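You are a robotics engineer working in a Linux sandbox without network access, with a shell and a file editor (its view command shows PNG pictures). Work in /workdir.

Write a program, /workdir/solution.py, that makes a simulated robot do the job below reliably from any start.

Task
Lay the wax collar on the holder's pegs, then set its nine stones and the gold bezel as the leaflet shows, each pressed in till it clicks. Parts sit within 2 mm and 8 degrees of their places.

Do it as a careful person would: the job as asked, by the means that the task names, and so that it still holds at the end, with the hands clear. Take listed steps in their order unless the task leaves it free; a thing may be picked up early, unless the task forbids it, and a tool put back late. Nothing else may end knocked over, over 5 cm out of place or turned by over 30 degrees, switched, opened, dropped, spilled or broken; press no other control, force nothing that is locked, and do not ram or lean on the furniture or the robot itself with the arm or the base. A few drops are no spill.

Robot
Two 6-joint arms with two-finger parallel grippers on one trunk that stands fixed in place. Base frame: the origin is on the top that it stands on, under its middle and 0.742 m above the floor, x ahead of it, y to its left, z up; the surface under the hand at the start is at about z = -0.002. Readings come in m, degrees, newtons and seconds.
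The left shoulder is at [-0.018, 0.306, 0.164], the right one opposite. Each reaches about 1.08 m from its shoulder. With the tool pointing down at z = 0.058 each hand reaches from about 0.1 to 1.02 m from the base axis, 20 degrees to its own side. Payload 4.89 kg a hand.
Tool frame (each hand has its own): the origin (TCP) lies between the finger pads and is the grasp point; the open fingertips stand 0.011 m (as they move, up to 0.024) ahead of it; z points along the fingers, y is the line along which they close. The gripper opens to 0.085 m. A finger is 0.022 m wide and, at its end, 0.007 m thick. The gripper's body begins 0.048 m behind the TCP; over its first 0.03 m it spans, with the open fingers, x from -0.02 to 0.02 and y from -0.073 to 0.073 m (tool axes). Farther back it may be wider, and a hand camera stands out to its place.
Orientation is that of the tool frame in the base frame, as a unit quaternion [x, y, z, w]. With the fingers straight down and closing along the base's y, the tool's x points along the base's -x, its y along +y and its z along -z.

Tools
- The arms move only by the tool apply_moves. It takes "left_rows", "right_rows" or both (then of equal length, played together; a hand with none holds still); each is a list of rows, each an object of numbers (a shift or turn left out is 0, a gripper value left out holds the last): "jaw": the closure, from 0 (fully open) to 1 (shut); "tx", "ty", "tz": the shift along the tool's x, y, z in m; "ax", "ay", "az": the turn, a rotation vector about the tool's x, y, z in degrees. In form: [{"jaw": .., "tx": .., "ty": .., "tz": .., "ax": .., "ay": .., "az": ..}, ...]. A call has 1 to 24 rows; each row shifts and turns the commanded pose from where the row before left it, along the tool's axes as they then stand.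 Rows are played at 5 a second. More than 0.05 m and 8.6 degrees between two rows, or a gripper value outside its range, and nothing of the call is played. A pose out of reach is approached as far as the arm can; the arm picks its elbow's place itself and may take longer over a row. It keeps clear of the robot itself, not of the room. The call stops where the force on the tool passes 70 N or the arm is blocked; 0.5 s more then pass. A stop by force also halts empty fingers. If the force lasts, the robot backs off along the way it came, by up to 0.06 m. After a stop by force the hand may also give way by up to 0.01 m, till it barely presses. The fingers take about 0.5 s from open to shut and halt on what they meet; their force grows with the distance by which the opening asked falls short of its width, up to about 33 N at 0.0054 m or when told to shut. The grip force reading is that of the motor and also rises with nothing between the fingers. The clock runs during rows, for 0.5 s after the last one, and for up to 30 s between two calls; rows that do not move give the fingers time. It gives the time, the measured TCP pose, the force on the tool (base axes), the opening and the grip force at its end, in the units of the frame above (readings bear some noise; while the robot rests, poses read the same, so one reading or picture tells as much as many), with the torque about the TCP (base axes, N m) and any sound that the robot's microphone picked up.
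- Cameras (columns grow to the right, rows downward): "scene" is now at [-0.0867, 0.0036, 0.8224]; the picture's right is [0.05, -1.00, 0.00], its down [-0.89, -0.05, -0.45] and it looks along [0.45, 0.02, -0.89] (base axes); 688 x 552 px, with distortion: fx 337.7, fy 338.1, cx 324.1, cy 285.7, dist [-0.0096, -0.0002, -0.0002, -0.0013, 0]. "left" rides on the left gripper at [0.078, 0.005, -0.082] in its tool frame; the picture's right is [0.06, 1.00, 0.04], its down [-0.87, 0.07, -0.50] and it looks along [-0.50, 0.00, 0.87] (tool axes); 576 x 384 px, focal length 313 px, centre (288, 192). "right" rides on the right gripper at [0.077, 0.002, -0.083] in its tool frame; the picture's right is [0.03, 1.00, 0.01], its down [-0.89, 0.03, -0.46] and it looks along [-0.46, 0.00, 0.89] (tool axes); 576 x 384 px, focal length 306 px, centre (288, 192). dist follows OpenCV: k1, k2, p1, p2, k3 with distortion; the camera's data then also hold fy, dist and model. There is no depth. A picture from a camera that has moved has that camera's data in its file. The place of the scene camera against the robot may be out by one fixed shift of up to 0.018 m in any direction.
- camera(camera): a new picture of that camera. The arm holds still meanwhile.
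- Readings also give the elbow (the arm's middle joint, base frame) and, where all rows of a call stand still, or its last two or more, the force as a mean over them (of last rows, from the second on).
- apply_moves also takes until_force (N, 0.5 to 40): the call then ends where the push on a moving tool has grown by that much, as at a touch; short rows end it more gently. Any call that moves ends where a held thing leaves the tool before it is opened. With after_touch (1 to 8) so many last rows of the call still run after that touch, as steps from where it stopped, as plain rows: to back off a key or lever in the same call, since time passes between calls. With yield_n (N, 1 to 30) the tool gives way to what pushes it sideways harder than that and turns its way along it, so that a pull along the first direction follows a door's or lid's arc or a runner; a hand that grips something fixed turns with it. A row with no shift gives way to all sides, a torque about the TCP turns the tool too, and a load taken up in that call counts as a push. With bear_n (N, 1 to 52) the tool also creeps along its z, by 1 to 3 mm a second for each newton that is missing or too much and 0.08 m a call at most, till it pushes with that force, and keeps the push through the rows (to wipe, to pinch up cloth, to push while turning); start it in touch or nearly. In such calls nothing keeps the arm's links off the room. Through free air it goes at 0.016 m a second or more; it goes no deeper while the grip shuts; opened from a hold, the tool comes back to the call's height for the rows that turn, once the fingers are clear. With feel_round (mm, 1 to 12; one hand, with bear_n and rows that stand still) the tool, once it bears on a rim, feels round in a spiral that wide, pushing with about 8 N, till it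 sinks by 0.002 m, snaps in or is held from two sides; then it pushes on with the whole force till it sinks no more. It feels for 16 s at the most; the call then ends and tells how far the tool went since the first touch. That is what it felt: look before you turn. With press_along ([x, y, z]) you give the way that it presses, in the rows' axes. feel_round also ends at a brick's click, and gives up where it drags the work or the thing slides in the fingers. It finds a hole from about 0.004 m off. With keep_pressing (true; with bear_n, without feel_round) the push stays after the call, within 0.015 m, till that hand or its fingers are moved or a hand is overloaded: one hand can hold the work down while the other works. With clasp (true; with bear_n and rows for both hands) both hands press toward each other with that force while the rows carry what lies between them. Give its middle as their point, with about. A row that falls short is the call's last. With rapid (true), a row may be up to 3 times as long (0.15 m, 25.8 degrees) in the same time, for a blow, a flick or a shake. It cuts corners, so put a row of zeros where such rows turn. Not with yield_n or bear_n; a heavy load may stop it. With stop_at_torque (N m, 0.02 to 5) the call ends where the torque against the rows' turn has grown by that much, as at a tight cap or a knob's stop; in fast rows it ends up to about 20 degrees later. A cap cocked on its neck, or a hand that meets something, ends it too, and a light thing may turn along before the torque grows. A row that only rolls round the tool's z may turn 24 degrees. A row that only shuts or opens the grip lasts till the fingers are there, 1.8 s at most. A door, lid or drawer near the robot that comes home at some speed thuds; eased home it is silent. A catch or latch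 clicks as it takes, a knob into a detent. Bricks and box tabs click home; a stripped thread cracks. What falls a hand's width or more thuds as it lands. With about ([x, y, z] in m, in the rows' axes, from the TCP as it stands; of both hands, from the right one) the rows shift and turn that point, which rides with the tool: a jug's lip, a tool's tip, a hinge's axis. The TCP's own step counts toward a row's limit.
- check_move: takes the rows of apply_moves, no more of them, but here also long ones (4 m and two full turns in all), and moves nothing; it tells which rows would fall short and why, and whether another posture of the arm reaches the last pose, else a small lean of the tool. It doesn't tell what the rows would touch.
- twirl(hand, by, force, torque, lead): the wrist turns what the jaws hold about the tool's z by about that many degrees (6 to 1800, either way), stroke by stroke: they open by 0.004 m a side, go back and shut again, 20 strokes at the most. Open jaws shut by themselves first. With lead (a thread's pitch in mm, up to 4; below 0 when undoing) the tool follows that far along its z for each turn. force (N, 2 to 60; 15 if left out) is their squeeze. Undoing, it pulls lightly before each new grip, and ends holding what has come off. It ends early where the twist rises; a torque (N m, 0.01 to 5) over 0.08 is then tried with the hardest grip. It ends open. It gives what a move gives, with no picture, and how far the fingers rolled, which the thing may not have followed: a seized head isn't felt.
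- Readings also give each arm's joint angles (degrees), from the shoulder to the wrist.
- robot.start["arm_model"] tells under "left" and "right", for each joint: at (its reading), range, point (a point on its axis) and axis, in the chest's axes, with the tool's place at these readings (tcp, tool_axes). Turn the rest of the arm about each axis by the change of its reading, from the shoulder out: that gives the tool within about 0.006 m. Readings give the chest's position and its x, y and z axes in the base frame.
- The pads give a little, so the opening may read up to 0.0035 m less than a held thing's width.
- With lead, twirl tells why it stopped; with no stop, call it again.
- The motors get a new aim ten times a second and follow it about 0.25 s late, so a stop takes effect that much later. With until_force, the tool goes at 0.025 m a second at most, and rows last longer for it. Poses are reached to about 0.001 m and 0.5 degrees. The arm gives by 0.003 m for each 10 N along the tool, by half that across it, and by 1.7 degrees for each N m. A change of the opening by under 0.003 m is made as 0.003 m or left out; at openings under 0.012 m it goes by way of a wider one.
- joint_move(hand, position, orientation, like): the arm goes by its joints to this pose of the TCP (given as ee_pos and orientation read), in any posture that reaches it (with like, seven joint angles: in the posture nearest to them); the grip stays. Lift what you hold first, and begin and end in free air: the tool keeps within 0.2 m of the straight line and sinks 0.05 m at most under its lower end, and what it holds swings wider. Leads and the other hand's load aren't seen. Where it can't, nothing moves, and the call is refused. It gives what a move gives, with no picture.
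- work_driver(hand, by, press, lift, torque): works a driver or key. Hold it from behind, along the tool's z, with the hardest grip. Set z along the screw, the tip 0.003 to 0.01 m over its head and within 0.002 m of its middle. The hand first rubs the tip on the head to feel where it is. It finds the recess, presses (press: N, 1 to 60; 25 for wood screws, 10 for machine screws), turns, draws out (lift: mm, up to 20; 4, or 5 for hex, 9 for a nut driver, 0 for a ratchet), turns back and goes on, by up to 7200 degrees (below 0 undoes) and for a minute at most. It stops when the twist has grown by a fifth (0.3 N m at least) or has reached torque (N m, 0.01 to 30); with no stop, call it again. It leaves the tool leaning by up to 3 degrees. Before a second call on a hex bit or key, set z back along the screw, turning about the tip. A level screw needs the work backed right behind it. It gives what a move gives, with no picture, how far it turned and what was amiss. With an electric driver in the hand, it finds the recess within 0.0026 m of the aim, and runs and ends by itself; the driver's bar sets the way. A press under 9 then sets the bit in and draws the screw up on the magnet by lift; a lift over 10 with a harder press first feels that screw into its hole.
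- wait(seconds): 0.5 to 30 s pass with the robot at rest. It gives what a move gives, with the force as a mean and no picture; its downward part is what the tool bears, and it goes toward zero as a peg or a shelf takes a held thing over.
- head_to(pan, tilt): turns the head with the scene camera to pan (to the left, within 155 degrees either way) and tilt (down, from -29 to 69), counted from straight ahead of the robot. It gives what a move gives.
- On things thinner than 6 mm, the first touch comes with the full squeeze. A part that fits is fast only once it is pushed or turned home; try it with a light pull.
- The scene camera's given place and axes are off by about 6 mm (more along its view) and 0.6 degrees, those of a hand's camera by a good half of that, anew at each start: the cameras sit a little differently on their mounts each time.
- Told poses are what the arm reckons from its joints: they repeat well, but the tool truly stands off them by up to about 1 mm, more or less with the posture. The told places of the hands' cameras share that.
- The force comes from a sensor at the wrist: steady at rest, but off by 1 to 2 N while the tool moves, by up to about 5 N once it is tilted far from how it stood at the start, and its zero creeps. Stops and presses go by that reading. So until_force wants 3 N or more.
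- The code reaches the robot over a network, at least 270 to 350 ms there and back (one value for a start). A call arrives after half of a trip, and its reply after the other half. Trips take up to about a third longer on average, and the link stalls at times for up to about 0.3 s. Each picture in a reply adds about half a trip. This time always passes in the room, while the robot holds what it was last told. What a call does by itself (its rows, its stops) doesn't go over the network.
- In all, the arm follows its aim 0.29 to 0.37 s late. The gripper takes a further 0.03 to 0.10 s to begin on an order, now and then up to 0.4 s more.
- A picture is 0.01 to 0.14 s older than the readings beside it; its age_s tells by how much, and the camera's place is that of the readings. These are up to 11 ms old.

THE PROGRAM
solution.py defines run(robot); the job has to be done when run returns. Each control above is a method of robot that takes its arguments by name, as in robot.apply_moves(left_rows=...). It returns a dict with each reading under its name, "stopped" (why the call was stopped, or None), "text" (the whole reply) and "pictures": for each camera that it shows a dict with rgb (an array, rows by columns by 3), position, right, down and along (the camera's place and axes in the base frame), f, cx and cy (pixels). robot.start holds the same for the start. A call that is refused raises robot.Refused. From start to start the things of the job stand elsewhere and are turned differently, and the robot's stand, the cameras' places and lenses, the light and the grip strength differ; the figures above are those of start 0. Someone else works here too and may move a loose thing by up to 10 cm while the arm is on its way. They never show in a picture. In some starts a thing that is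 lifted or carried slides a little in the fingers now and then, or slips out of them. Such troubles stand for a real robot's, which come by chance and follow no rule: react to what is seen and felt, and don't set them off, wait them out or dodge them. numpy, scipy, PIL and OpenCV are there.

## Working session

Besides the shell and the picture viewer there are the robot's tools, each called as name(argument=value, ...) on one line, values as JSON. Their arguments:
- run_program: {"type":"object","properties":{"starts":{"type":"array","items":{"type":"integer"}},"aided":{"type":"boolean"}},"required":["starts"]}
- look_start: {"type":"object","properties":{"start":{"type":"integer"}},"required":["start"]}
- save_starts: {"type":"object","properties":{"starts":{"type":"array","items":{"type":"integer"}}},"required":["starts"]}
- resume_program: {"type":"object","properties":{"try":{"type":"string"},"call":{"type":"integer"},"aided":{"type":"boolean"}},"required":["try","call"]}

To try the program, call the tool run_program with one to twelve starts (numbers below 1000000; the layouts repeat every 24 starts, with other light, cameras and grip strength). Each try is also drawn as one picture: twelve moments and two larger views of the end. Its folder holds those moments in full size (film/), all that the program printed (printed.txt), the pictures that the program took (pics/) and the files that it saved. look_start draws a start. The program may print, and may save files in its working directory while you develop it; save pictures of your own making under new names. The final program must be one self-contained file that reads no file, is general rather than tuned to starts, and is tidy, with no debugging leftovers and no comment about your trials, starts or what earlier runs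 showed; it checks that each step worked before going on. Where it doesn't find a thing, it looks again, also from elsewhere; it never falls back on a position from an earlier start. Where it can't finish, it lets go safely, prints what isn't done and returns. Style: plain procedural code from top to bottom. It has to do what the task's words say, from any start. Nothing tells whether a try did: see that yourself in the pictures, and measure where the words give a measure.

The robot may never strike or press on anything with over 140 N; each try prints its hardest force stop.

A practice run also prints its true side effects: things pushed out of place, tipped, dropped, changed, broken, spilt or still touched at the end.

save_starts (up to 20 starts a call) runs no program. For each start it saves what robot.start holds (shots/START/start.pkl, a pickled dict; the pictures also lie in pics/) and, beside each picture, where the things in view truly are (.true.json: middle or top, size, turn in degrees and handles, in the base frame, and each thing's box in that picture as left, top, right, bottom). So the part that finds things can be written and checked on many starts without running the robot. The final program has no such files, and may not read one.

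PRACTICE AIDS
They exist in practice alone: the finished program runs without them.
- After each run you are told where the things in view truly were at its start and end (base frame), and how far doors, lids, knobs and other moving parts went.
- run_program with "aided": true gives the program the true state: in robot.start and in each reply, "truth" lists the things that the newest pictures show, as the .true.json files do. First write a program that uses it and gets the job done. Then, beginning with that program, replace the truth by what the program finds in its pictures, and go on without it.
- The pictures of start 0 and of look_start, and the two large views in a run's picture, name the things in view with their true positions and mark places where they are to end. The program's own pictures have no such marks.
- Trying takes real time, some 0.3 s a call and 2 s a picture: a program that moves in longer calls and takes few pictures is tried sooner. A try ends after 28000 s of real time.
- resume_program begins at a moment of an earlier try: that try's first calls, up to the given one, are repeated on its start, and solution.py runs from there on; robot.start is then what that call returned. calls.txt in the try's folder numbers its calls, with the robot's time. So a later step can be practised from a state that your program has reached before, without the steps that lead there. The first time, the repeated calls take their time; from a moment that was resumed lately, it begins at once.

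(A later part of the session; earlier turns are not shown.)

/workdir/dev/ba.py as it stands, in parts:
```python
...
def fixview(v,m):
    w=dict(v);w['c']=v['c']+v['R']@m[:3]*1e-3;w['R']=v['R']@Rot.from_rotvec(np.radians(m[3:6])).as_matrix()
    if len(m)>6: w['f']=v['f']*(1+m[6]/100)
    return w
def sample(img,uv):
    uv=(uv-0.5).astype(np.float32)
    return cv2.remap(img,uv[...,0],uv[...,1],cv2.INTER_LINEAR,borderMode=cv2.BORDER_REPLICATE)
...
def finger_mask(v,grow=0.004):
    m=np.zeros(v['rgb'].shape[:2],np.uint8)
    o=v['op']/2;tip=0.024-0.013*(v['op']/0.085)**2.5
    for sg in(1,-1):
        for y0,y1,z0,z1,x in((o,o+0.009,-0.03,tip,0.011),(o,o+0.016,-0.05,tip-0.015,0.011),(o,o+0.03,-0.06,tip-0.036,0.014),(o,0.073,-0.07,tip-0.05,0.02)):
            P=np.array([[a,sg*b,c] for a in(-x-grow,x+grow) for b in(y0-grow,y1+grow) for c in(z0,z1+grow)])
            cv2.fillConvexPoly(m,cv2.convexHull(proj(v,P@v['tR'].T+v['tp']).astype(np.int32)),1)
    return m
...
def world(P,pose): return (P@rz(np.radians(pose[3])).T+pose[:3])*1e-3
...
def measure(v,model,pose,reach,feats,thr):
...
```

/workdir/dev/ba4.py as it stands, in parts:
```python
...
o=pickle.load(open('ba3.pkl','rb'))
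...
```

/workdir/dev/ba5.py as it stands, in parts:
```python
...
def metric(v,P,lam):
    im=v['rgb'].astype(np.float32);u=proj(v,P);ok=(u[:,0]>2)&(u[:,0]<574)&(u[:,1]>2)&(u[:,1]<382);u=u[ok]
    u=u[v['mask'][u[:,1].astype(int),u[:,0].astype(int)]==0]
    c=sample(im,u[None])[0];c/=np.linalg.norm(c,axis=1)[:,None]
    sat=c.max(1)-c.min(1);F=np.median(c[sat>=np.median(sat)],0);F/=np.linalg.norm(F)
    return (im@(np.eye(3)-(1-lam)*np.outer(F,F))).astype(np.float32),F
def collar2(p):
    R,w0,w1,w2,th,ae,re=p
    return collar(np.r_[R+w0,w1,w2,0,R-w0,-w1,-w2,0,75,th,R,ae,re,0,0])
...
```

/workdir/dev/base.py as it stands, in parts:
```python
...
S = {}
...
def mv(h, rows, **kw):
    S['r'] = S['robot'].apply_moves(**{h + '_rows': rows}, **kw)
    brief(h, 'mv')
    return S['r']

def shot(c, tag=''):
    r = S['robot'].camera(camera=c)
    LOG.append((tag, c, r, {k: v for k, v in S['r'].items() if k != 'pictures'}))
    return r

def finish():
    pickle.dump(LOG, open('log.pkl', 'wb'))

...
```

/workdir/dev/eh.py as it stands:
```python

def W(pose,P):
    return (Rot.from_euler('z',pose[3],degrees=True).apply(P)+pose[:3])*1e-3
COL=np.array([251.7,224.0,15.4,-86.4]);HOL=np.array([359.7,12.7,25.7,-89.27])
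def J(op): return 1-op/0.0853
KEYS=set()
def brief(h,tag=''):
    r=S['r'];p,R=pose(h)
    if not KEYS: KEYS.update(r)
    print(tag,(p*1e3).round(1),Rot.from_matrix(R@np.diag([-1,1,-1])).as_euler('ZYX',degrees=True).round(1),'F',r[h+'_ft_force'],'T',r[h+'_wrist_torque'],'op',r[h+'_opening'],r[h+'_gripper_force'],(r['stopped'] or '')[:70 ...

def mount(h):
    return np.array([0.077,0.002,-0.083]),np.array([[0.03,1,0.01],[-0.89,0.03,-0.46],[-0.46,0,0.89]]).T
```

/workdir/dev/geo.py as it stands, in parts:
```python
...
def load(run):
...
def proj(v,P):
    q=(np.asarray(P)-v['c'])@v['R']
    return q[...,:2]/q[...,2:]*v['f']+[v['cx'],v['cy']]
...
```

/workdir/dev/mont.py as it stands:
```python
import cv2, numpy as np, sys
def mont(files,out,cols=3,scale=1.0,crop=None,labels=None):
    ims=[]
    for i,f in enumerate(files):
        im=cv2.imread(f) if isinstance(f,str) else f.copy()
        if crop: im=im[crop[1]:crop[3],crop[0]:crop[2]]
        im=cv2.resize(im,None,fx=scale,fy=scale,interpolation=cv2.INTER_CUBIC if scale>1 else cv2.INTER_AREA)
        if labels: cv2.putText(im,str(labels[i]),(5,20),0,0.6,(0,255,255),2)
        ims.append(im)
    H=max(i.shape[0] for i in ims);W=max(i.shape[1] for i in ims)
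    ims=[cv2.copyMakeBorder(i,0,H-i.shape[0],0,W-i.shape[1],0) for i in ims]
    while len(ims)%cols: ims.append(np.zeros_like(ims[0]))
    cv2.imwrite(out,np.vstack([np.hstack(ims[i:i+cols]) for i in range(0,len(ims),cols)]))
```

View /workdir/view/a.png

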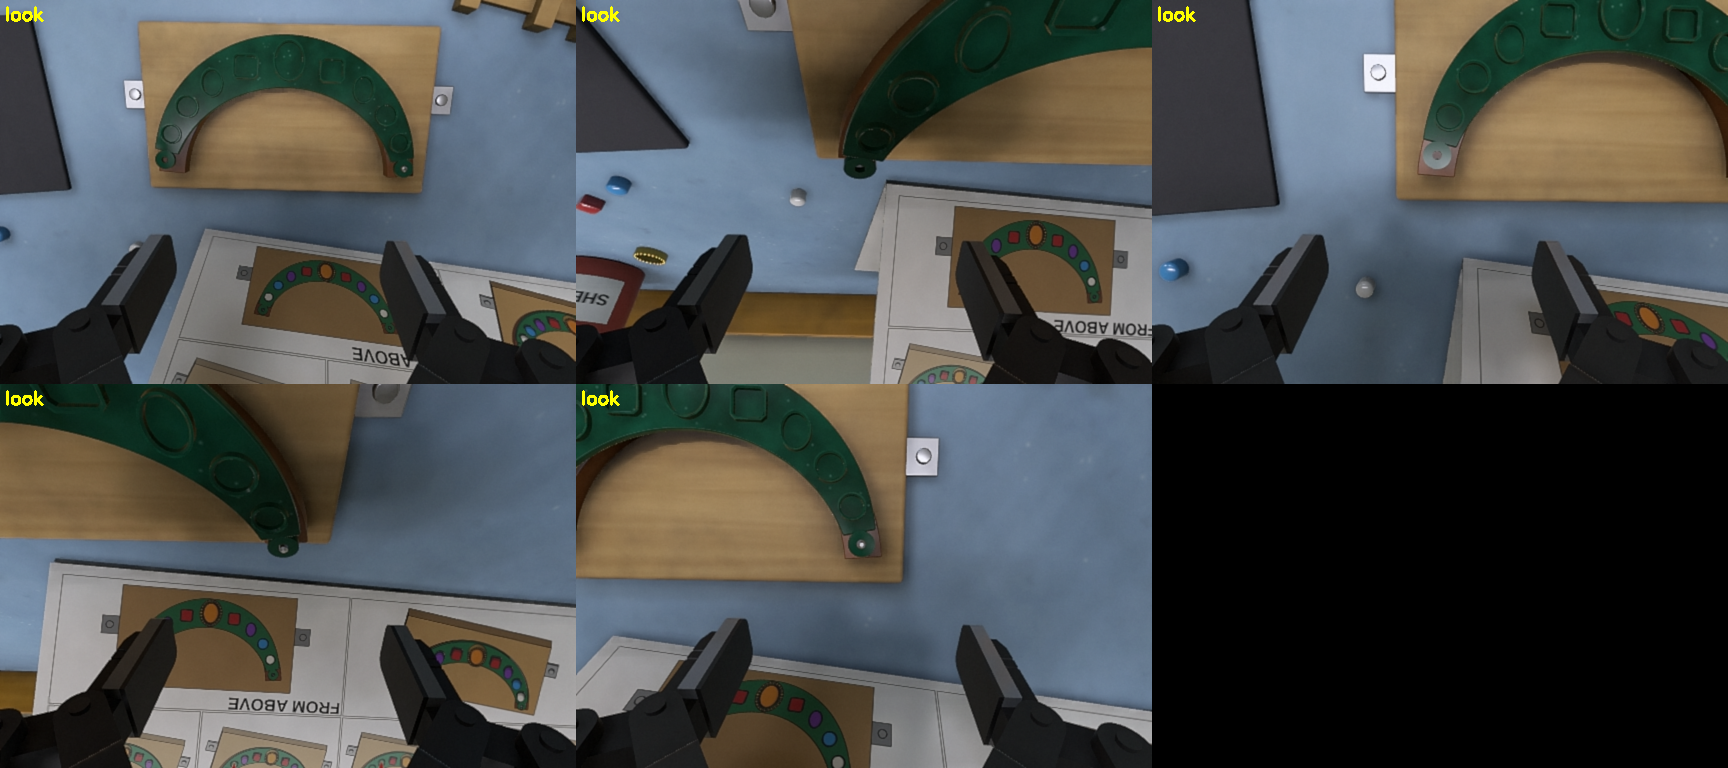

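```bash
cd /workdir/dev && cat > t1.py <<'EOF'
from ba5 import *
V=load('013_start0')
cr=lambda v,x,y:cv2.resize(v['rgb'][y-35:y+35,x-35:x+35,::-1],None,fx=6,fy=6,interpolation=cv2.INTER_CUBIC)
V4=load('004_start0')
mont([cr(V[1],284,160),cr(V[2],285,155),cr(V[3],284,160),cr(V[4],285,160)],'../view/a.png',4)
m=o['005_start0'][18:24]
sh=np.r_[88.5,18.3,-11.7,2.0,3.9,81.05,6.8];a=np.radians(np.linspace(-70,70,60))
for v in load('009_start0')[:6]:
    v=fixview(v,m)
    x=np.array([251.7,224,15.4,-86.4]) if v['tag'] not in('lift','over') else np.array([251.7,224,65.4,-86.4]) if v['tag']=='lift' else np.array([359.7,12.7,54.5,-89.3])
    v['mask']=finger_mask(v);v['f1'],F=metric(v,world(88.5*np.c_[np.sin(a),-np.cos(a),0*a],x),.15)
    for reach in(8,5,3,2,2):
        ok,fa,e,n=measure(v,collar2(sh),x,reach,[v['f1']],1.5);xy,nr,zt,zb,_=collar2(sh)
        res=lambda x:((proj(v,world(np.c_[xy,np.where(fa,zb,zt)],x))-e)*n).sum(1)[ok]
        x=least_squares(res,x,loss='soft_l1',f_scale=.3).x
    print(v['tag'],x.round(2),np.median(abs(res(x))).round(2),((world(np.array([0,-88.5,0]),x)-v['tp'])@v['tR']*1e3).round(2),(x[3]-np.degrees(np.arctan2(v['tR'][1,0],v['tR'][0,0]))).round(2))
EOF
python t1.py
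```

```text
pre [251.6  224.29  14.64 -86.29] 0.11 [-0.33  0.85 40.66] 0.39
pre [251.4  224.52  14.79 -86.26] 0.13 [ 0.03  0.04 30.41] -0.07
at [251.57 224.21  14.88 -86.29] 0.13 [ 0.47  0.43 20.12] -0.1
shut [251.27 223.25  14.33 -88.75] 0.28 [-2.29  0.8  21.18] -2.56
lift [250.69 221.93  63.22 -88.66] 0.21 [-2.04  0.9  21.97] -1.98
over [ 360.32    7.26   56.45 -100.76] 0.2 [-11.76  -2.46  18.34] -11.16
```

View /workdir/view/a.png

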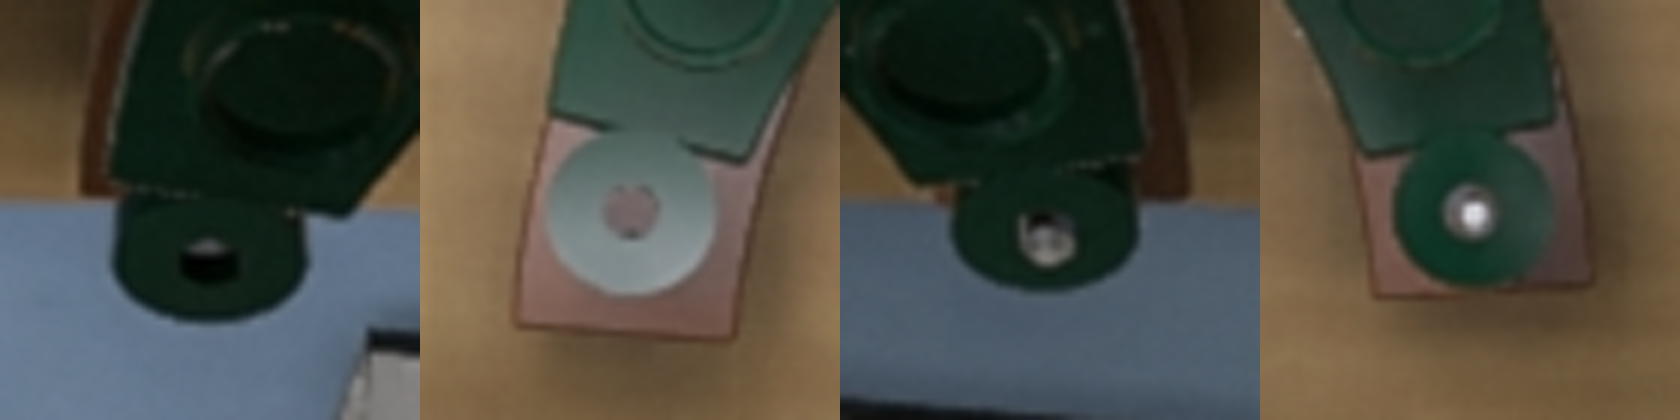

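```bash
cd /workdir/dev && cat > t2.py <<'EOF'
from ba5 import *
ims=[]
for run in ['005_start0']:
    x=o[run]
    V=[v for v in load(run) if v['tag']=='holder' and v['h']=='right']
    for sg in(1,-1):
      k=0
      for v in V:
        w=fixview(v,x[18:24]);mask=finger_mask(v)
        P=np.array([[sg*87.43,-13.7,z] for z in(0,5,10,15)])
        u=proj(w,world(P,x[8:12]));c=u[1].astype(int)
        if not(25<c[0]<550 and 25<c[1]<358) or mask[c[1],c[0]] or k>=7: continue
        k+=1
        im=cv2.resize(v['rgb'][c[1]-22:c[1]+22,c[0]-22:c[0]+22,::-1],None,fx=6,fy=6,interpolation=cv2.INTER_CUBIC)
        im=cv2.convertScaleAbs(im,alpha=1.4)
        for q in u: cv2.circle(im,tuple(((q-c+22)*6).astype(int)),1,(0,255,0),-1)
        ims.append(im)
x=o['005_start0']
for v,sg in zip(load('013_start0')[1:],(1,1,-1,-1)):
        w=fixview(v,x[18:24])
        P=np.array([[sg*87.43,-13.7,z] for z in(0,5,10,15)])
        u=proj(w,world(P,x[8:12]));c=u[2].astype(int)
        im=cv2.resize(v['rgb'][c[1]-22:c[1]+22,c[0]-22:c[0]+22,::-1],None,fx=6,fy=6,interpolation=cv2.INTER_CUBIC)
        for q in u: cv2.circle(im,tuple(((q-c+22)*6).astype(int)),2,(0,0,255),-1)
        ims.append(im)
mont(ims,'../view/a.png',7)
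EOF
python t2.py
```

```text
(no output)
```

View /workdir/view/a.png

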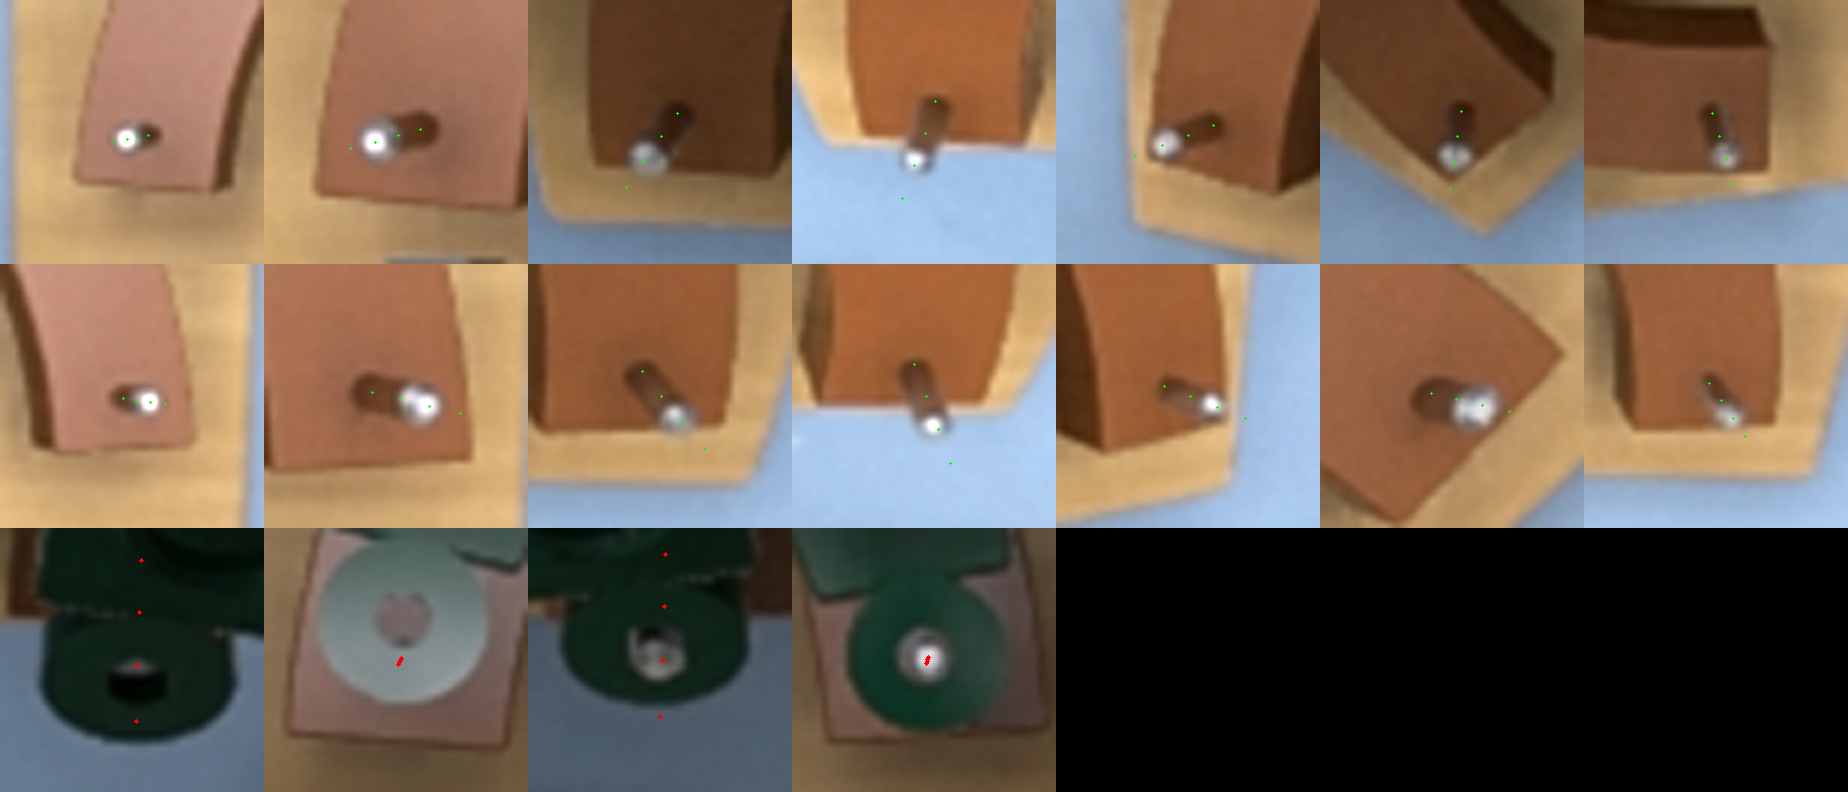

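```bash
cd /workdir/dev && cat > t3.py <<'EOF'
from ba5 import *
m=o['005_start0'][18:24]
V=[fixview(v,m) for v in load('009_start0')[:6]]
ph,t=np.meshgrid(np.radians(np.arange(-75,75,.25)),np.linspace(-1,1,60));ph=ph.ravel();t=t.ravel()
k=ph/np.radians(75);r=88.5+t*(18.3-11.7*k**2+2*k**4-1.5)
P=np.c_[r*np.sin(ph),-r*np.cos(ph),0*r+1]
def hp(v):
    g=np.log(v['rgb'][...,1].astype(np.float32)+5);return cv2.GaussianBlur(g,(0,0),.8)-cv2.medianBlur(cv2.GaussianBlur(g,(0,0),.8),5)*0-np.log(cv2.medianBlur(v['rgb'][...,1].copy(),11).astype(np.float32)+5)
A=V[2];x0=np.array([251.57,224.21,14.88,-86.29])
Pt=(world(P,x0)-A['tp'])@A['tR'];E=(world(np.array([[87.4,-13.7,0],[-87.4,-13.7,0]]),x0)-A['tp'])@A['tR']
pr=lambda Pt:proj(A,Pt@A['tR'].T+A['tp'])
u=pr(Pt);ok=(u[:,0]>8)&(u[:,1]>8)&(u[:,1]<376);ui=np.clip(u.astype(int),0,[575,383])
ok&=(finger_mask(V[3],.001)|finger_mask(A,.001))[ui[:,1],ui[:,0]]==0
Pt=Pt[ok][:32000];a=sample(hp(A),pr(Pt)[None])[0]
for B in V[3:]:
  I=hp(B)
  for pri in(.3,30):
    f=lambda x,P:Rot.from_rotvec(x[3:],degrees=True).apply(P-[0,0,.02])+[0,0,.02]+x[:3]*1e-3
    res=lambda x:np.r_[sample(I,pr(f(x,Pt))[None])[0]-a,x[[2,3,4]]*pri*.1]
    jac=lambda x:np.array([(res(x+d)-res(x-d))/.2 for d in np.eye(6)*.1]).T
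    x=least_squares(res,np.zeros(6),jac,loss='soft_l1',f_scale=.03).x
    print(B['tag'],x.round(2),np.corrcoef(res(x)[:-3]+a,a)[0,1].round(2),(f(x,E)*1e3).round(1).tolist())
print(E*1e3)
mont([cv2.convertScaleAbs(v['rgb'][...,::-1],alpha=2.5) for v in V[2:6]],'../view/a.png',2,2.2,crop=(10,0,380,300))
EOF
python t3.py
```

```text
shut [-0.1   0.12  0.9   0.6   0.03 -0.1 ] 0.78 [[87.8, -74.2, 19.3], [-87.0, -74.2, 20.2]]
shut [-0.17  0.12  0.97  0.29 -0.08 -0.09] 0.78 [[87.7, -74.2, 19.9], [-87.1, -74.3, 20.5]]
lift [-0.61  0.05  1.71 -2.32 -1.35  0.27] 0.7 [[87.7, -73.7, 26.0], [-87.1, -74.9, 22.7]]
lift [-0.25  0.11  1.16  0.19 -0.26  0.01] 0.64 [[87.8, -74.1, 20.5], [-87.0, -74.4, 20.5]]
over [-0.35 -0.02  1.27  0.4  -0.21 -0.21] 0.67 [[87.4, -74.6, 20.3], [-87.4, -74.2, 20.4]]
over [-0.21 -0.01  1.04  0.04 -0.17 -0.22] 0.67 [[87.5, -74.6, 20.5], [-87.3, -74.2, 20.7]]
[[ 87.99814135 -74.21227613  19.21256473]
 [-86.7998445  -74.52068543  19.99296558]]
```

View /workdir/view/a.png

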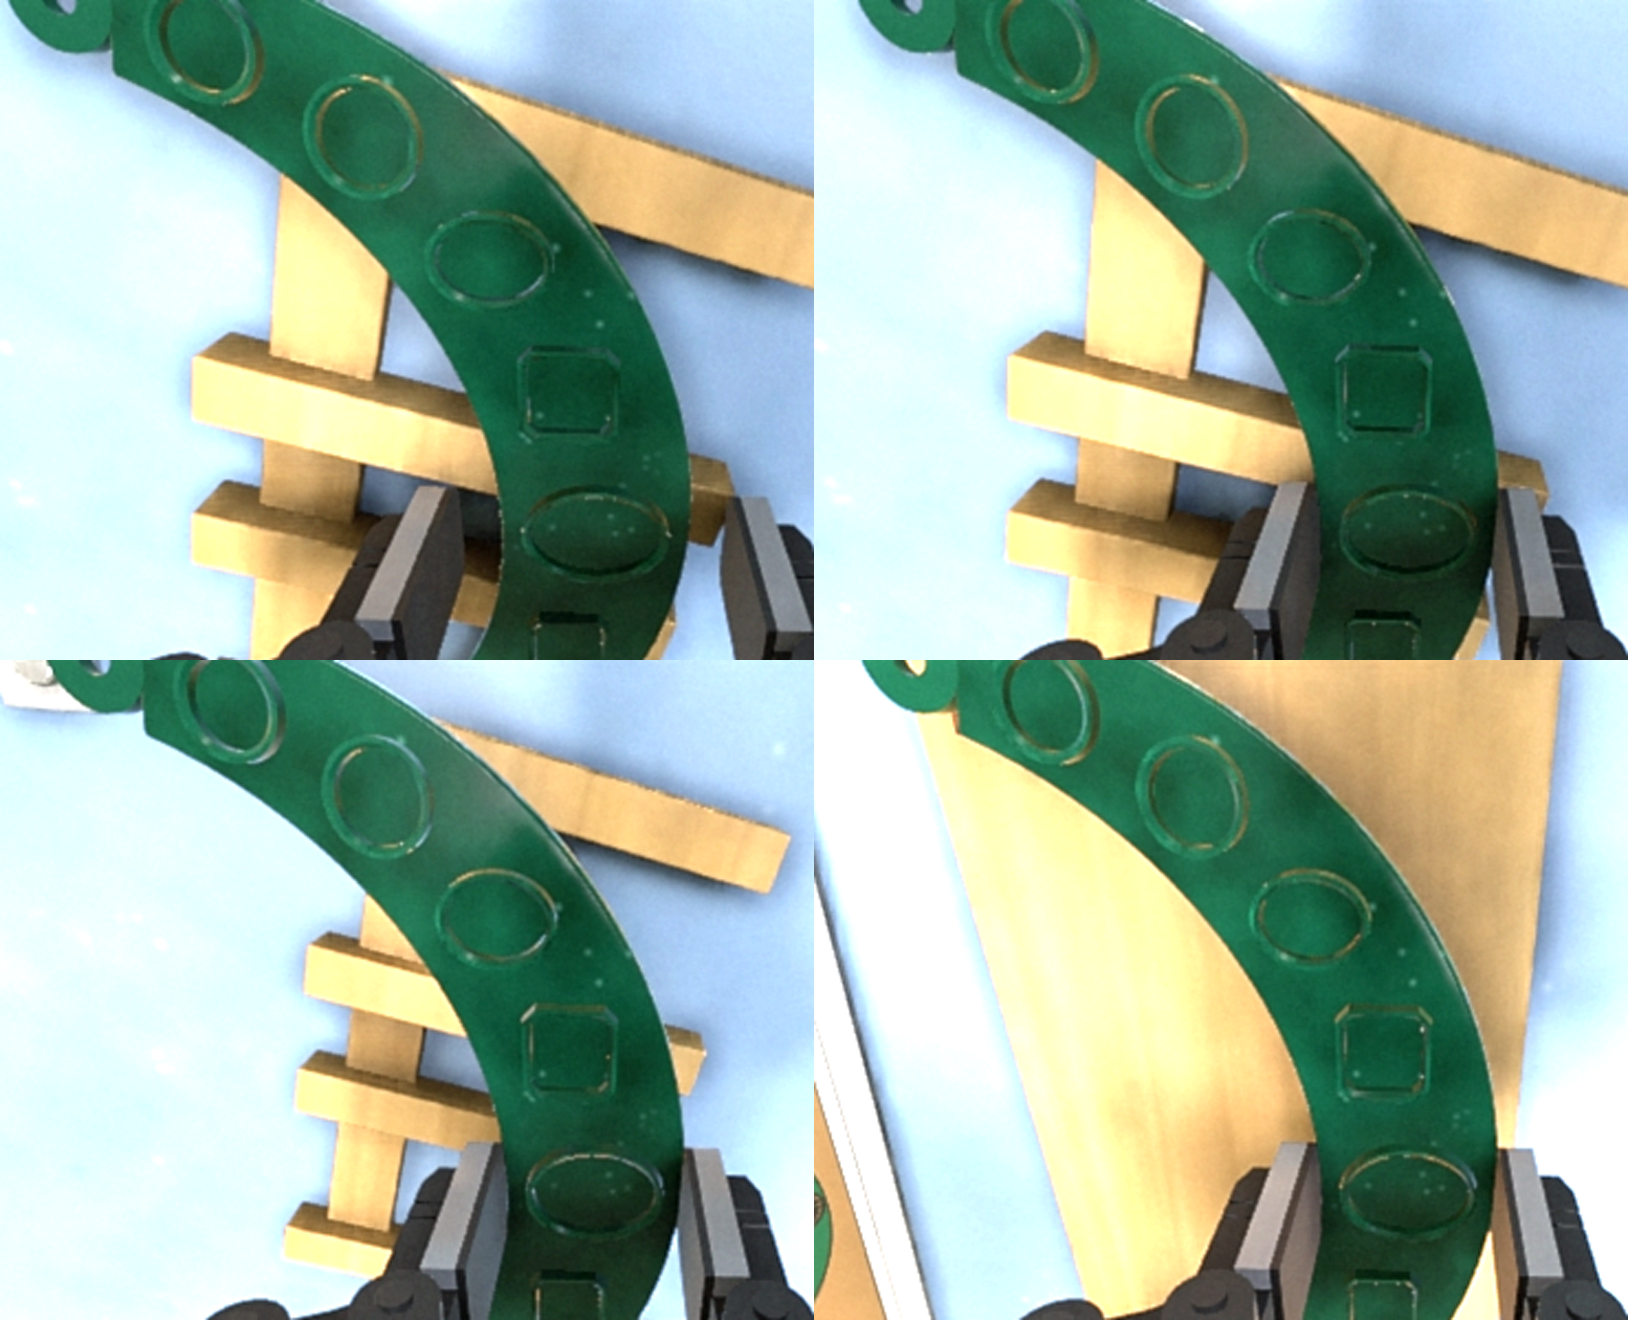

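```bash
cd /workdir/dev && cat > t4.py <<'EOF'
from ba5 import *
import json,glob
m=o['005_start0'][18:24]
V=[fixview(v,m) for v in load('013_start0')]
sh=np.r_[88.5,18.3,-11.7,2.0,3.9,81.05,6.8];a=np.radians(np.linspace(-70,70,60))
import ba
def world(P,x): return (Rot.from_euler('ZYX',x[3:6],degrees=True).apply(P)+x[:3])*1e-3
ba.world=world
x=np.array([358,12.7,39,-90.3,0,6])
for v in V:
    v['mask']=finger_mask(v);v['f1'],F=metric(v,world(88.5*np.c_[np.sin(a),-np.cos(a),0*a],x),.15)
xy,nr,zt,zb,_=collar2(sh)
for reach in(8,5,3,2,2):
    M=[measure(v,collar2(sh),x,reach,[v['f1']],1.5) for v in V]
    res=lambda x:np.concatenate([((proj(v,world(np.c_[xy,np.where(fa,zb,zt)],x))-e)*n).sum(1)[ok] for v,(ok,fa,e,n) in zip(V,M)])
    x=least_squares(res,x,loss='soft_l1',f_scale=.3).x
print(x.round(2),np.median(abs(res(x))),world(np.array([[0,-56.85,-.7],[87.4,-13.7,-3.9],[-87.4,-13.7,-3.9],[0,-88.5,0]]),x)*1e3)
print(world(np.array([[87.4,-13.7,0],[-87.4,-13.7,0]]),np.r_[o['005_start0'][8:12],0,0])*1e3)
L=pickle.load(open('../runs/013_start0/log.pkl','rb'))
print([t for t in L[0][2]['truth'] if 'collar' in t['name']])
L=pickle.load(open('../runs/009_start0/log.pkl','rb'))
for l in L: print([t for t in l[2]['truth'] if 'collar' in t['name']])
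fs=sorted(glob.glob('../runs/012_start0/pics/*right.png'));print(fs)
mont([cv2.convertScaleAbs(cv2.imread(f),alpha=2) for f in fs[-6:]],'../view/a.png',3,1.5,crop=(0,0,380,300))
EOF
python t4.py
```

```text
[359.7   12.39  36.96 -90.09  -1.7    2.93] 0.45968828926612787 [[302.95610029  12.36954106  33.35631811]
 [346.07291989 -75.09081691  34.95261069]
 [346.35324087  99.63222098  29.77366786]
 [271.31161834  12.39316529  32.44051038]]
[[347.11806801 -74.8618736   25.71276305]
 [344.89851457  99.92403425  25.71276305]]
[{'name': 'wax collar model', 'centre': [0.303, 0.012, 0.033], 'size': [0.189, 0.1, 0.007], 'yaw': -90.0, 'tilt': 5, 'foot_top_z': [0.023, 0.044]}]
[{'name': 'wax collar model', 'centre': [0.194, 0.22, 0.015], 'size': [0.189, 0.1, 0.007], 'yaw': -87.0, 'tilt': 0, 'foot_top_z': [0.012, 0.018]}]
[{'name': 'wax collar model', 'centre': [0.194, 0.22, 0.015], 'size': [0.189, 0.1, 0.007], 'yaw': -87.0, 'tilt': 0, 'foot_top_z': [0.012, 0.018]}]
[{'name': 'wax collar model', 'centre': [0.194, 0.22, 0.015], 'size': [0.189, 0.1, 0.007], 'yaw': -87.0, 'tilt': 0, 'foot_top_z': [0.012, 0.018]}]
[{'name': 'wax collar model', 'centre': [0.194, 0.22, 0.015], 'size': [0.189, 0.1, 0.007], 'yaw': -87.0, 'tilt': 0, 'foot_top_z': [0.012, 0.018]}]
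[{'name': 'wax collar model', 'centre': [0.194, 0.219, 0.065], 'size': [0.189, 0.1, 0.007], 'yaw': -87.0, 'tilt': 1, 'foot_top_z': [0.061, 0.069]}]
[{'name': 'wax collar model', 'centre': [0.302, 0.011, 0.054], 'size': [0.189, 0.1, 0.007], 'yaw': -90.0, 'tilt': 0, 'foot_top_z': [0.05, 0.058]}]
[{'name': 'wax collar model', 'centre': [0.301, 0.011, 0.054], 'size': [0.189, 0.1, 0.007], 'yaw': -90.0, 'tilt': 0, 'foot_top_z': [0.05, 0.058]}]
['../runs/012_start0/pics/024_right.png', '../runs/012_start0/pics/027_right.png', '../runs/012_start0/pics/031_right.png', '../runs/012_start0/pics/035_right.png', '../runs/012_start0/pics/037_right.png', '../runs/012_start0/pics/041_right.png']
```

View /workdir/view/a.png

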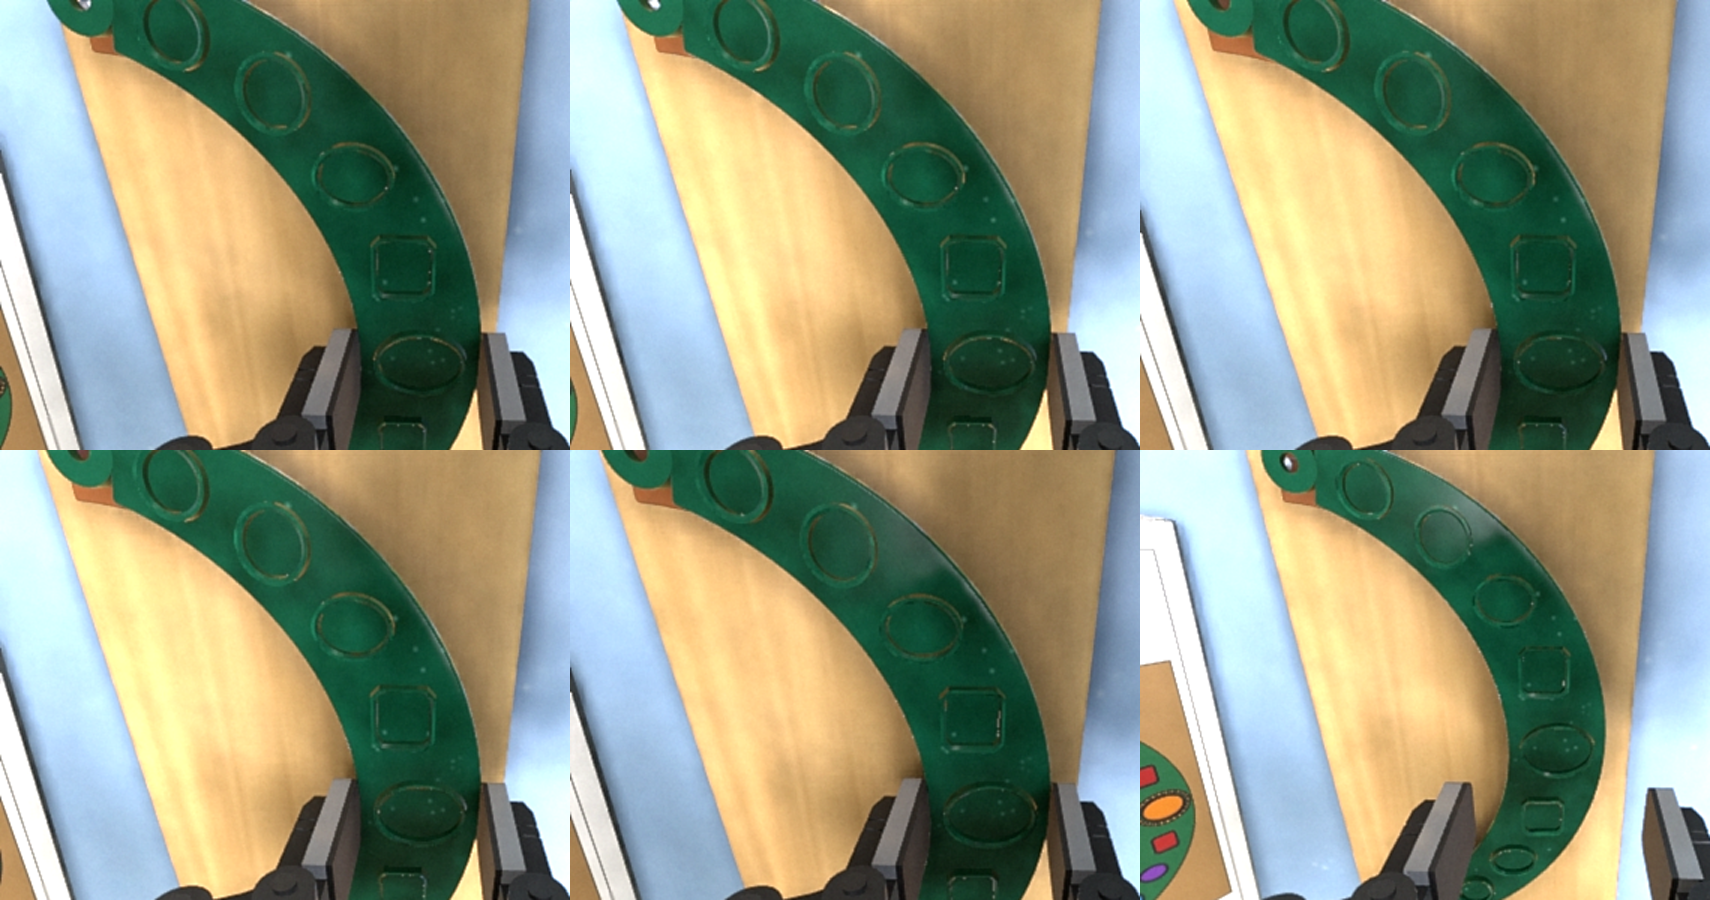

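```bash
cd /workdir/dev && cat >> t4.py <<'EOF'
L=pickle.load(open('../runs/013_start0/log.pkl','rb'))
for l in L: print([t for t in l[2]['truth'] if 'collar' in t['name']],l[2]['pictures']['right']['age_s'])
ims=[]
for v in V:
    im=cv2.resize(cv2.convertScaleAbs(v['rgb'][...,::-1],alpha=1.5),None,fx=3,fy=3,interpolation=cv2.INTER_CUBIC)
    ok,fa,e,n=measure(v,collar2(sh),x,2,[v['f1']],1.5)
    for q in proj(v,world(np.c_[xy,np.where(fa,zb,zt)],x)): cv2.circle(im,tuple((q*3).astype(int)),1,(0,0,255),-1)
    ims.append(im[0:600,420:1320])
mont(ims[:1]+ims[2:],'../view/a.png',2)
EOF
python t4.py | tail -5
```

```text
[{'name': 'wax collar model', 'centre': [0.303, 0.012, 0.033], 'size': [0.189, 0.1, 0.007], 'yaw': -90.0, 'tilt': 5, 'foot_top_z': [0.023, 0.044]}] 0.033
[{'name': 'wax collar model', 'centre': [0.303, 0.012, 0.033], 'size': [0.189, 0.1, 0.007], 'yaw': -90.0, 'tilt': 5, 'foot_top_z': [0.023, 0.044]}] 0.021
[{'name': 'wax collar model', 'centre': [0.303, 0.012, 0.033], 'size': [0.189, 0.1, 0.007], 'yaw': -90.0, 'tilt': 5, 'foot_top_z': [0.023, 0.044]}] 0.041
[{'name': 'wax collar model', 'centre': [0.303, 0.012, 0.033], 'size': [0.189, 0.1, 0.007], 'yaw': -90.0, 'tilt': 5, 'foot_top_z': [0.023, 0.044]}] 0.017
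[{'name': 'wax collar model', 'centre': [0.303, 0.012, 0.033], 'size': [0.189, 0.1, 0.007], 'yaw': -90.0, 'tilt': 5, 'foot_top_z': [0.023, 0.044]}] 0.017
```

View /workdir/view/a.png

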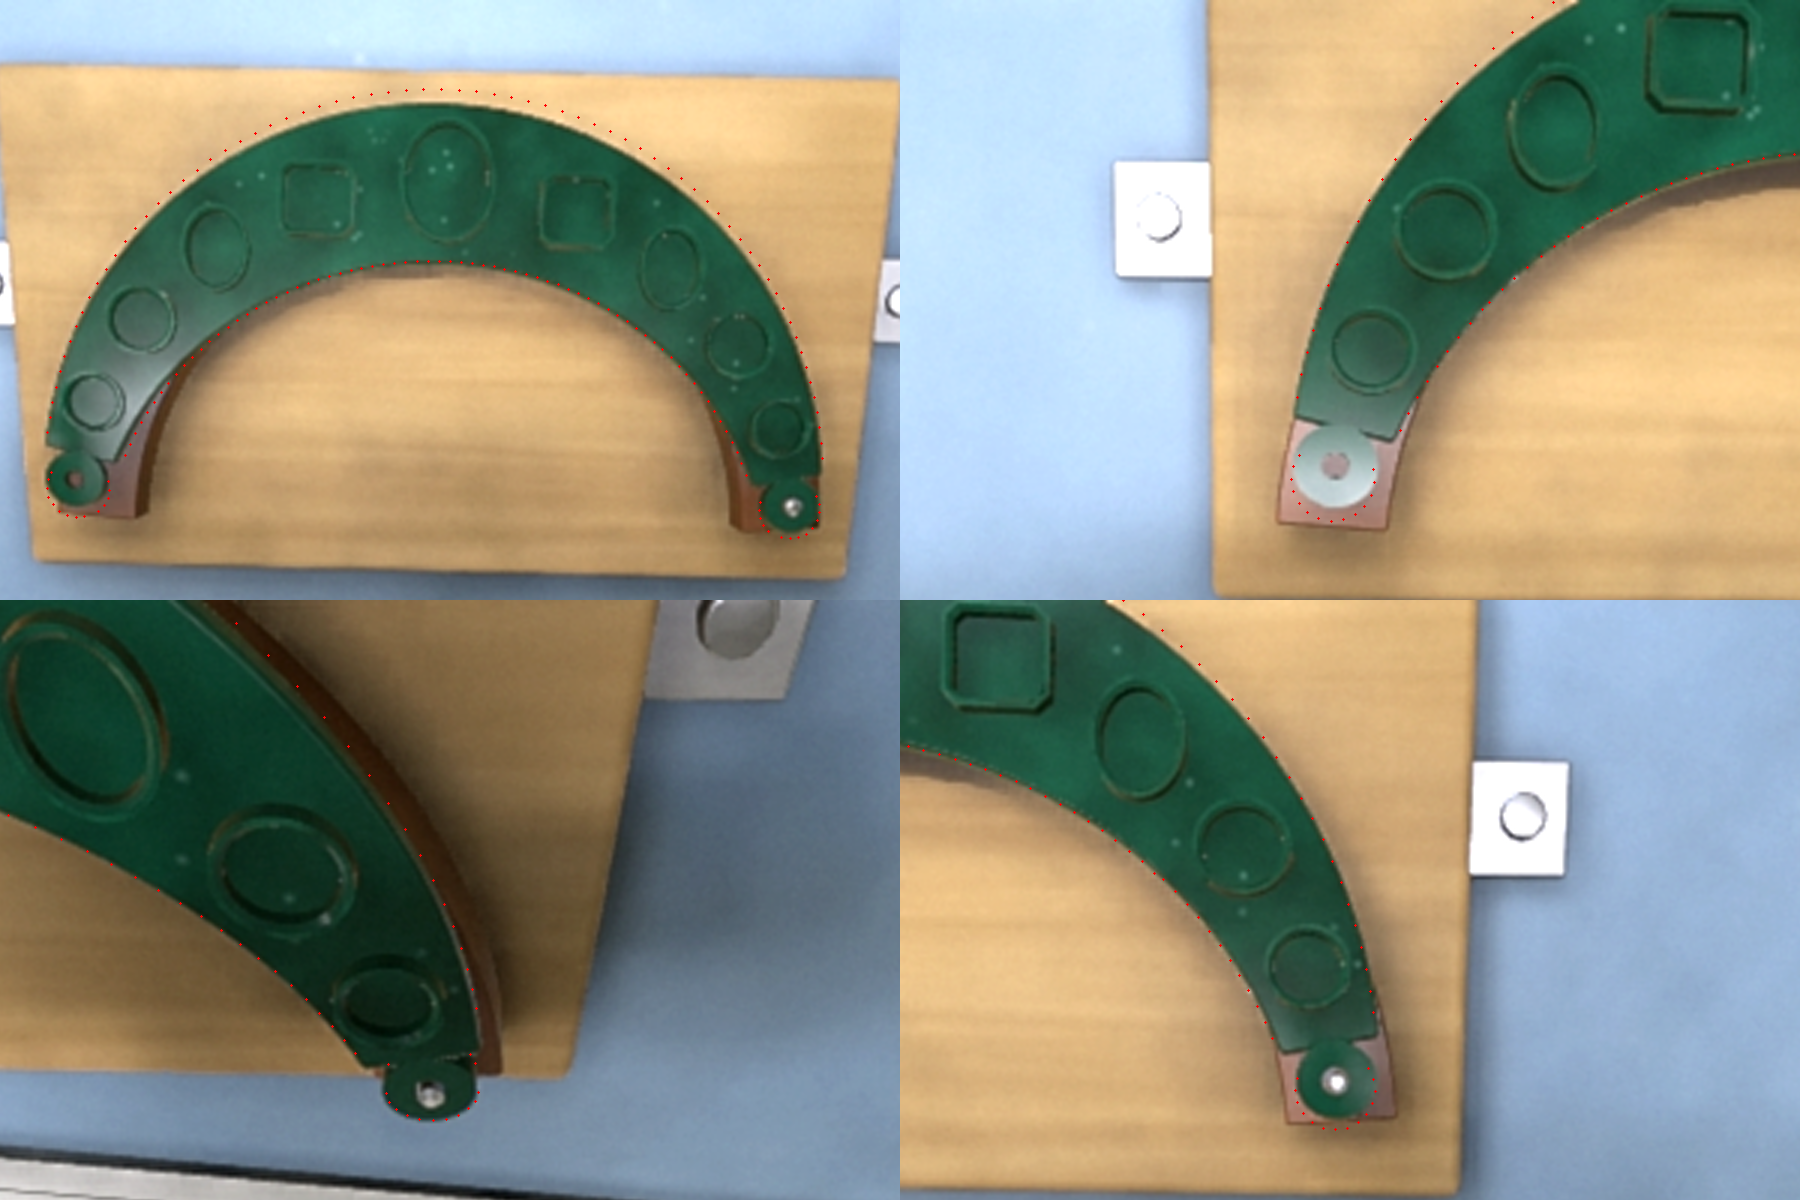

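```bash
cd /workdir && cat > dev/e4.py <<'EOF'
def run(robot):
    S['robot']=robot;h='right';S['r']=robot.wait(seconds=.5);brief(h)
    mv(h,[dict(jaw=J(.042))]);shot(h,'open')
    for w in (38.2,37.8,37.4,37.0,36.6,36.2,35.8,35.4,35,34.5,34,33):
        mv(h,[dict(jaw=J(w/1e3))]);r=S['r'];shot(h,'%.1f'%w)
        S['r']=robot.apply_moves(right_rows=[dict(jaw=J(.042))]);shot(h,'open')
    finish()
EOF
cat dev/base.py dev/eh.py dev/e4.py > solution.py
cat > dev/t5.py <<'EOF'
from geo import *
import sys
V=load(sys.argv[1])
g=lambda v:v['rgb'][...,0].astype(np.float32)
for v in V:
    out=[]
    for x,y,r in((48,24,18),(240,190,10),(318,190,10)):
        s=cv2.matchTemplate(cv2.resize(g(v)[max(0,y-r-4):y+r+4,x-r-15:x+r+15],None,fx=8,fy=8,interpolation=cv2.INTER_CUBIC),cv2.resize(g(V[0])[y-r:y+r,x-r:x+r],None,fx=8,fy=8,interpolation=cv2.INTER_CUBIC),cv2.TM_CCOEFF_NORMED)
        out.append(np.array(cv2.minMaxLoc(s)[3])/8-[15,4])
    print(v['tag'],v['op'],*out)
EOF
```

```text
(no output)
```

resume_program(try="009_start0", call=9, aided=true)

```text
start 0: the program ran to its end; ended at 66 s after 51 calls; force stops 0; side effects: the hand isn't clear of collar model; picture: runs/014_start0/film.png
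truly, at the start (base frame, m): wax collar model middle [0.194, 0.22, 0.015], turned -87.0 degrees; large oval stone middle [0.338, -0.301, 0.01], turned 32.0 degrees; square stone middle [0.198, -0.231, 0.003], turned -154.0 degrees; square stone middle [0.449, -0.284, 0.003], turned -54.0 degrees; small oval stone middle [0.209, -0.11, 0.003], turned 107.0 degrees; small oval stone middle [0.128, -0.207, 0.003], turned -35.0 degrees; round stone middle [0.421, -0.243, 0.003], turned -153.0 degrees; small round stone middle [0.429, -0.12, 0.003], turned -3.0 degrees; beaded bezel middle [0.564, -0.302, 0.002], turned 96.0 degrees; leaflet middle [0.527, 0.138, 0.13], turned -97.0 degrees; shellac jar middle [0.619, -0.39, 0.049], turned -99.0 degrees; stone sorting board middle [0.318, -0.275, 0.001], turned -84.0 degrees
truly, at the end (base frame, m): wax collar model middle [0.194, 0.22, 0.015], turned -87.0 degrees; large oval stone middle [0.338, -0.301, 0.01], turned 32.0 degrees; square stone middle [0.198, -0.231, 0.003], turned -154.0 degrees; square stone middle [0.449, -0.284, 0.003], turned -54.0 degrees; small oval stone middle [0.209, -0.11, 0.003], turned 107.0 degrees; small oval stone middle [0.128, -0.207, 0.003], turned -35.0 degrees; round stone middle [0.421, -0.243, 0.003], turned -153.0 degrees; small round stone middle [0.429, -0.12, 0.003], turned -3.0 degrees; beaded bezel middle [0.564, -0.302, 0.002], turned 96.0 degrees; model rest middle [0.191, 0.224, 0.005], turned -101.0 degrees; leaflet middle [0.527, 0.138, 0.13], turned -97.0 degrees
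 [163.9 219.   35.2] [93.8 -0.3  0.4] F [0.6, -0.7, 0.1] T [0.09, 0.1, 0.01] op 0.0519 0.0  {} 
mv [163.8 219.   35.1] [93.8 -0.3  0.4] F [0.4, -0.3, 0.1] T [0.04, 0.07, 0.02] op 0.042 0.0  {} 
mv [163.8 219.   35.1] [93.8 -0.3  0.4] F [0.4, -0.5, 0.3] T [0.06, 0.06, 0.02] op 0.0384 0.1  {} 
mv [163.8 219.   35. ] [93.8 -0.3  0.4] F [0.6, -0.5, 0.1] T [0.07, 0.09, 0.01] op 0.0384 0.0  {} 
mv [163.7 219.   35. ] [93.8 -0.3  0.3] F [0.7, -0.7, 0.4] T [0.07, 0.12, 0.03] op 0.0379 1.8  {} 
mv [163.7 219.   34.9] [93.8 -0.3  0.3] F [0.6, -0.6, -0.1] T [0.07, 0.11, 0.01] op 0.0379 2.3  {} 
mv [163.5 218.9  34.9] [93.8 -0.3  0.3] F [0.5, -0.2, 0.1] T [0.03, 0.09, 0.01] op 0.0377 1.9 stopped in row 1 (right hand): the held thing left the tool; the comma {} 
mv [163.4 218.9  35. ] [93.7 -0.2  0.3] F [0.6, -0.5, 0.0] T [0.06, 0.1, 0.01] op 0.0372 3.4 stopped in row 1 (right hand): the held thing left the tool; the comma {} 
mv [163.4 218.8  35.1] [93.7 -0.2  0.3] F [0.6, -0.3, 0.1] T [0.05, 0.1, 0.01] op 0.0368 2.4 stopped in row 1 (right hand): the held thing left the tool; the comma {} 
mv [163.3 218.8  35.1] [93.7 -0.2  0.3] F [1.0, -0.5, -0.1] T [0.05, 0.16, 0.01] op 0.0368 5.3  {} 
mv [163.3 218.8  35.1] [93.7 -0.2  0.3] F [0.7, -0.5, 0.2] T [0.07, 0.11, 0.01] op 0.0364 7.3  {} 
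mv [163.3 218.6  35.2] [93.7 -0.2  0.3] F [0.6, -0.6, 0.3] T [0.08, 0.07, 0.02] op 0.0364 9.2  {} 
mv [163.3 218.6  35.2] [93.7 -0.2  0.3] F [0.8, -0.4, -0.1] T [0.07, 0.11, 0.01] op 0.0364 10.1  {} 
mv [163.2 218.6  35.3] [93.7 -0.2  0.3] F [0.4, -0.6, 0.5] T [0.05, 0.07, 0.01] op 0.0364 17.1  {}
```

```bash
cd /workdir/dev && python t5.py 014_start0
```

```text
open 0.042 [0. 0.] [0. 0.] [0. 0.]
38.2 0.0384 [-0.5    0.125] [-0.5   -0.125] [-0.125  1.625]
open 0.0424 [-0.5    0.125] [-0.625 -0.125] [0. 2.]
37.8 0.0384 [-0.75  0.25] [-0.625 -0.125] [0. 2.]
open 0.0424 [-0.875  0.25 ] [-0.625  0.125] [0.   1.75]
37.4 0.0379 [0.75 0.25] [-0.375  0.125] [-0.875 -1.25 ]
open 0.0416 [-1.     0.125] [-0.875 -0.125] [0.    1.875]
37.0 0.0379 [1.375 0.25 ] [-0.25  0.  ] [-1.    -1.125]
open 0.0416 [-1.125  0.5  ] [-0.875  0.   ] [0.    1.875]
36.6 0.0377 [3.5 0.5] [0. 0.] [-1.125  1.5  ]
open 0.0424 [1.25 0.5 ] [-0.5   -0.125] [-0.875  1.125]
36.2 0.0372 [5.5  0.75] [ 0.125 -0.125] [-1.125  3.   ]
open 0.0416 [3.   0.75] [-0.375 -0.125] [-0.875  2.   ]
35.8 0.0368 [7.25 0.25] [ 0.125 -0.625] [-2.  -0.5]
open 0.0416 [5.25 0.25] [ 0.    -0.375] [-1.125  1.625]
35.4 0.0368 [8.125 0.5  ] [ 0.125 -0.75 ] [-2.     0.125]
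open 0.0424 [5.125 0.25 ] [ 0.    -0.375] [-1.125  1.5  ]
35.0 0.0364 [9.25 0.25] [ 0.5   -0.625] [-2.125 -0.25 ]
open 0.042 [5.25 0.  ] [ 0.    -0.625] [-1.875 -2.125]
34.5 0.0364 [9.75  0.125] [ 0.625 -0.75 ] [-2.    0.25]
open 0.042 [ 5.375 -0.125] [ 0.   -0.75] [-1.   1.5]
34.0 0.0364 [10.    -0.125] [ 0.5 -1. ] [-2.   0.5]
open 0.042 [ 5.375 -0.375] [ 0.    -0.875] [-1.    1.75]
33.0 0.0364 [11.    -0.375] [ 1.5 -0.5] [-2.125  0.   ]
open 0.0416 [ 5.875 -0.625] [-0.125 -1.5  ] [-1.     1.875]
```

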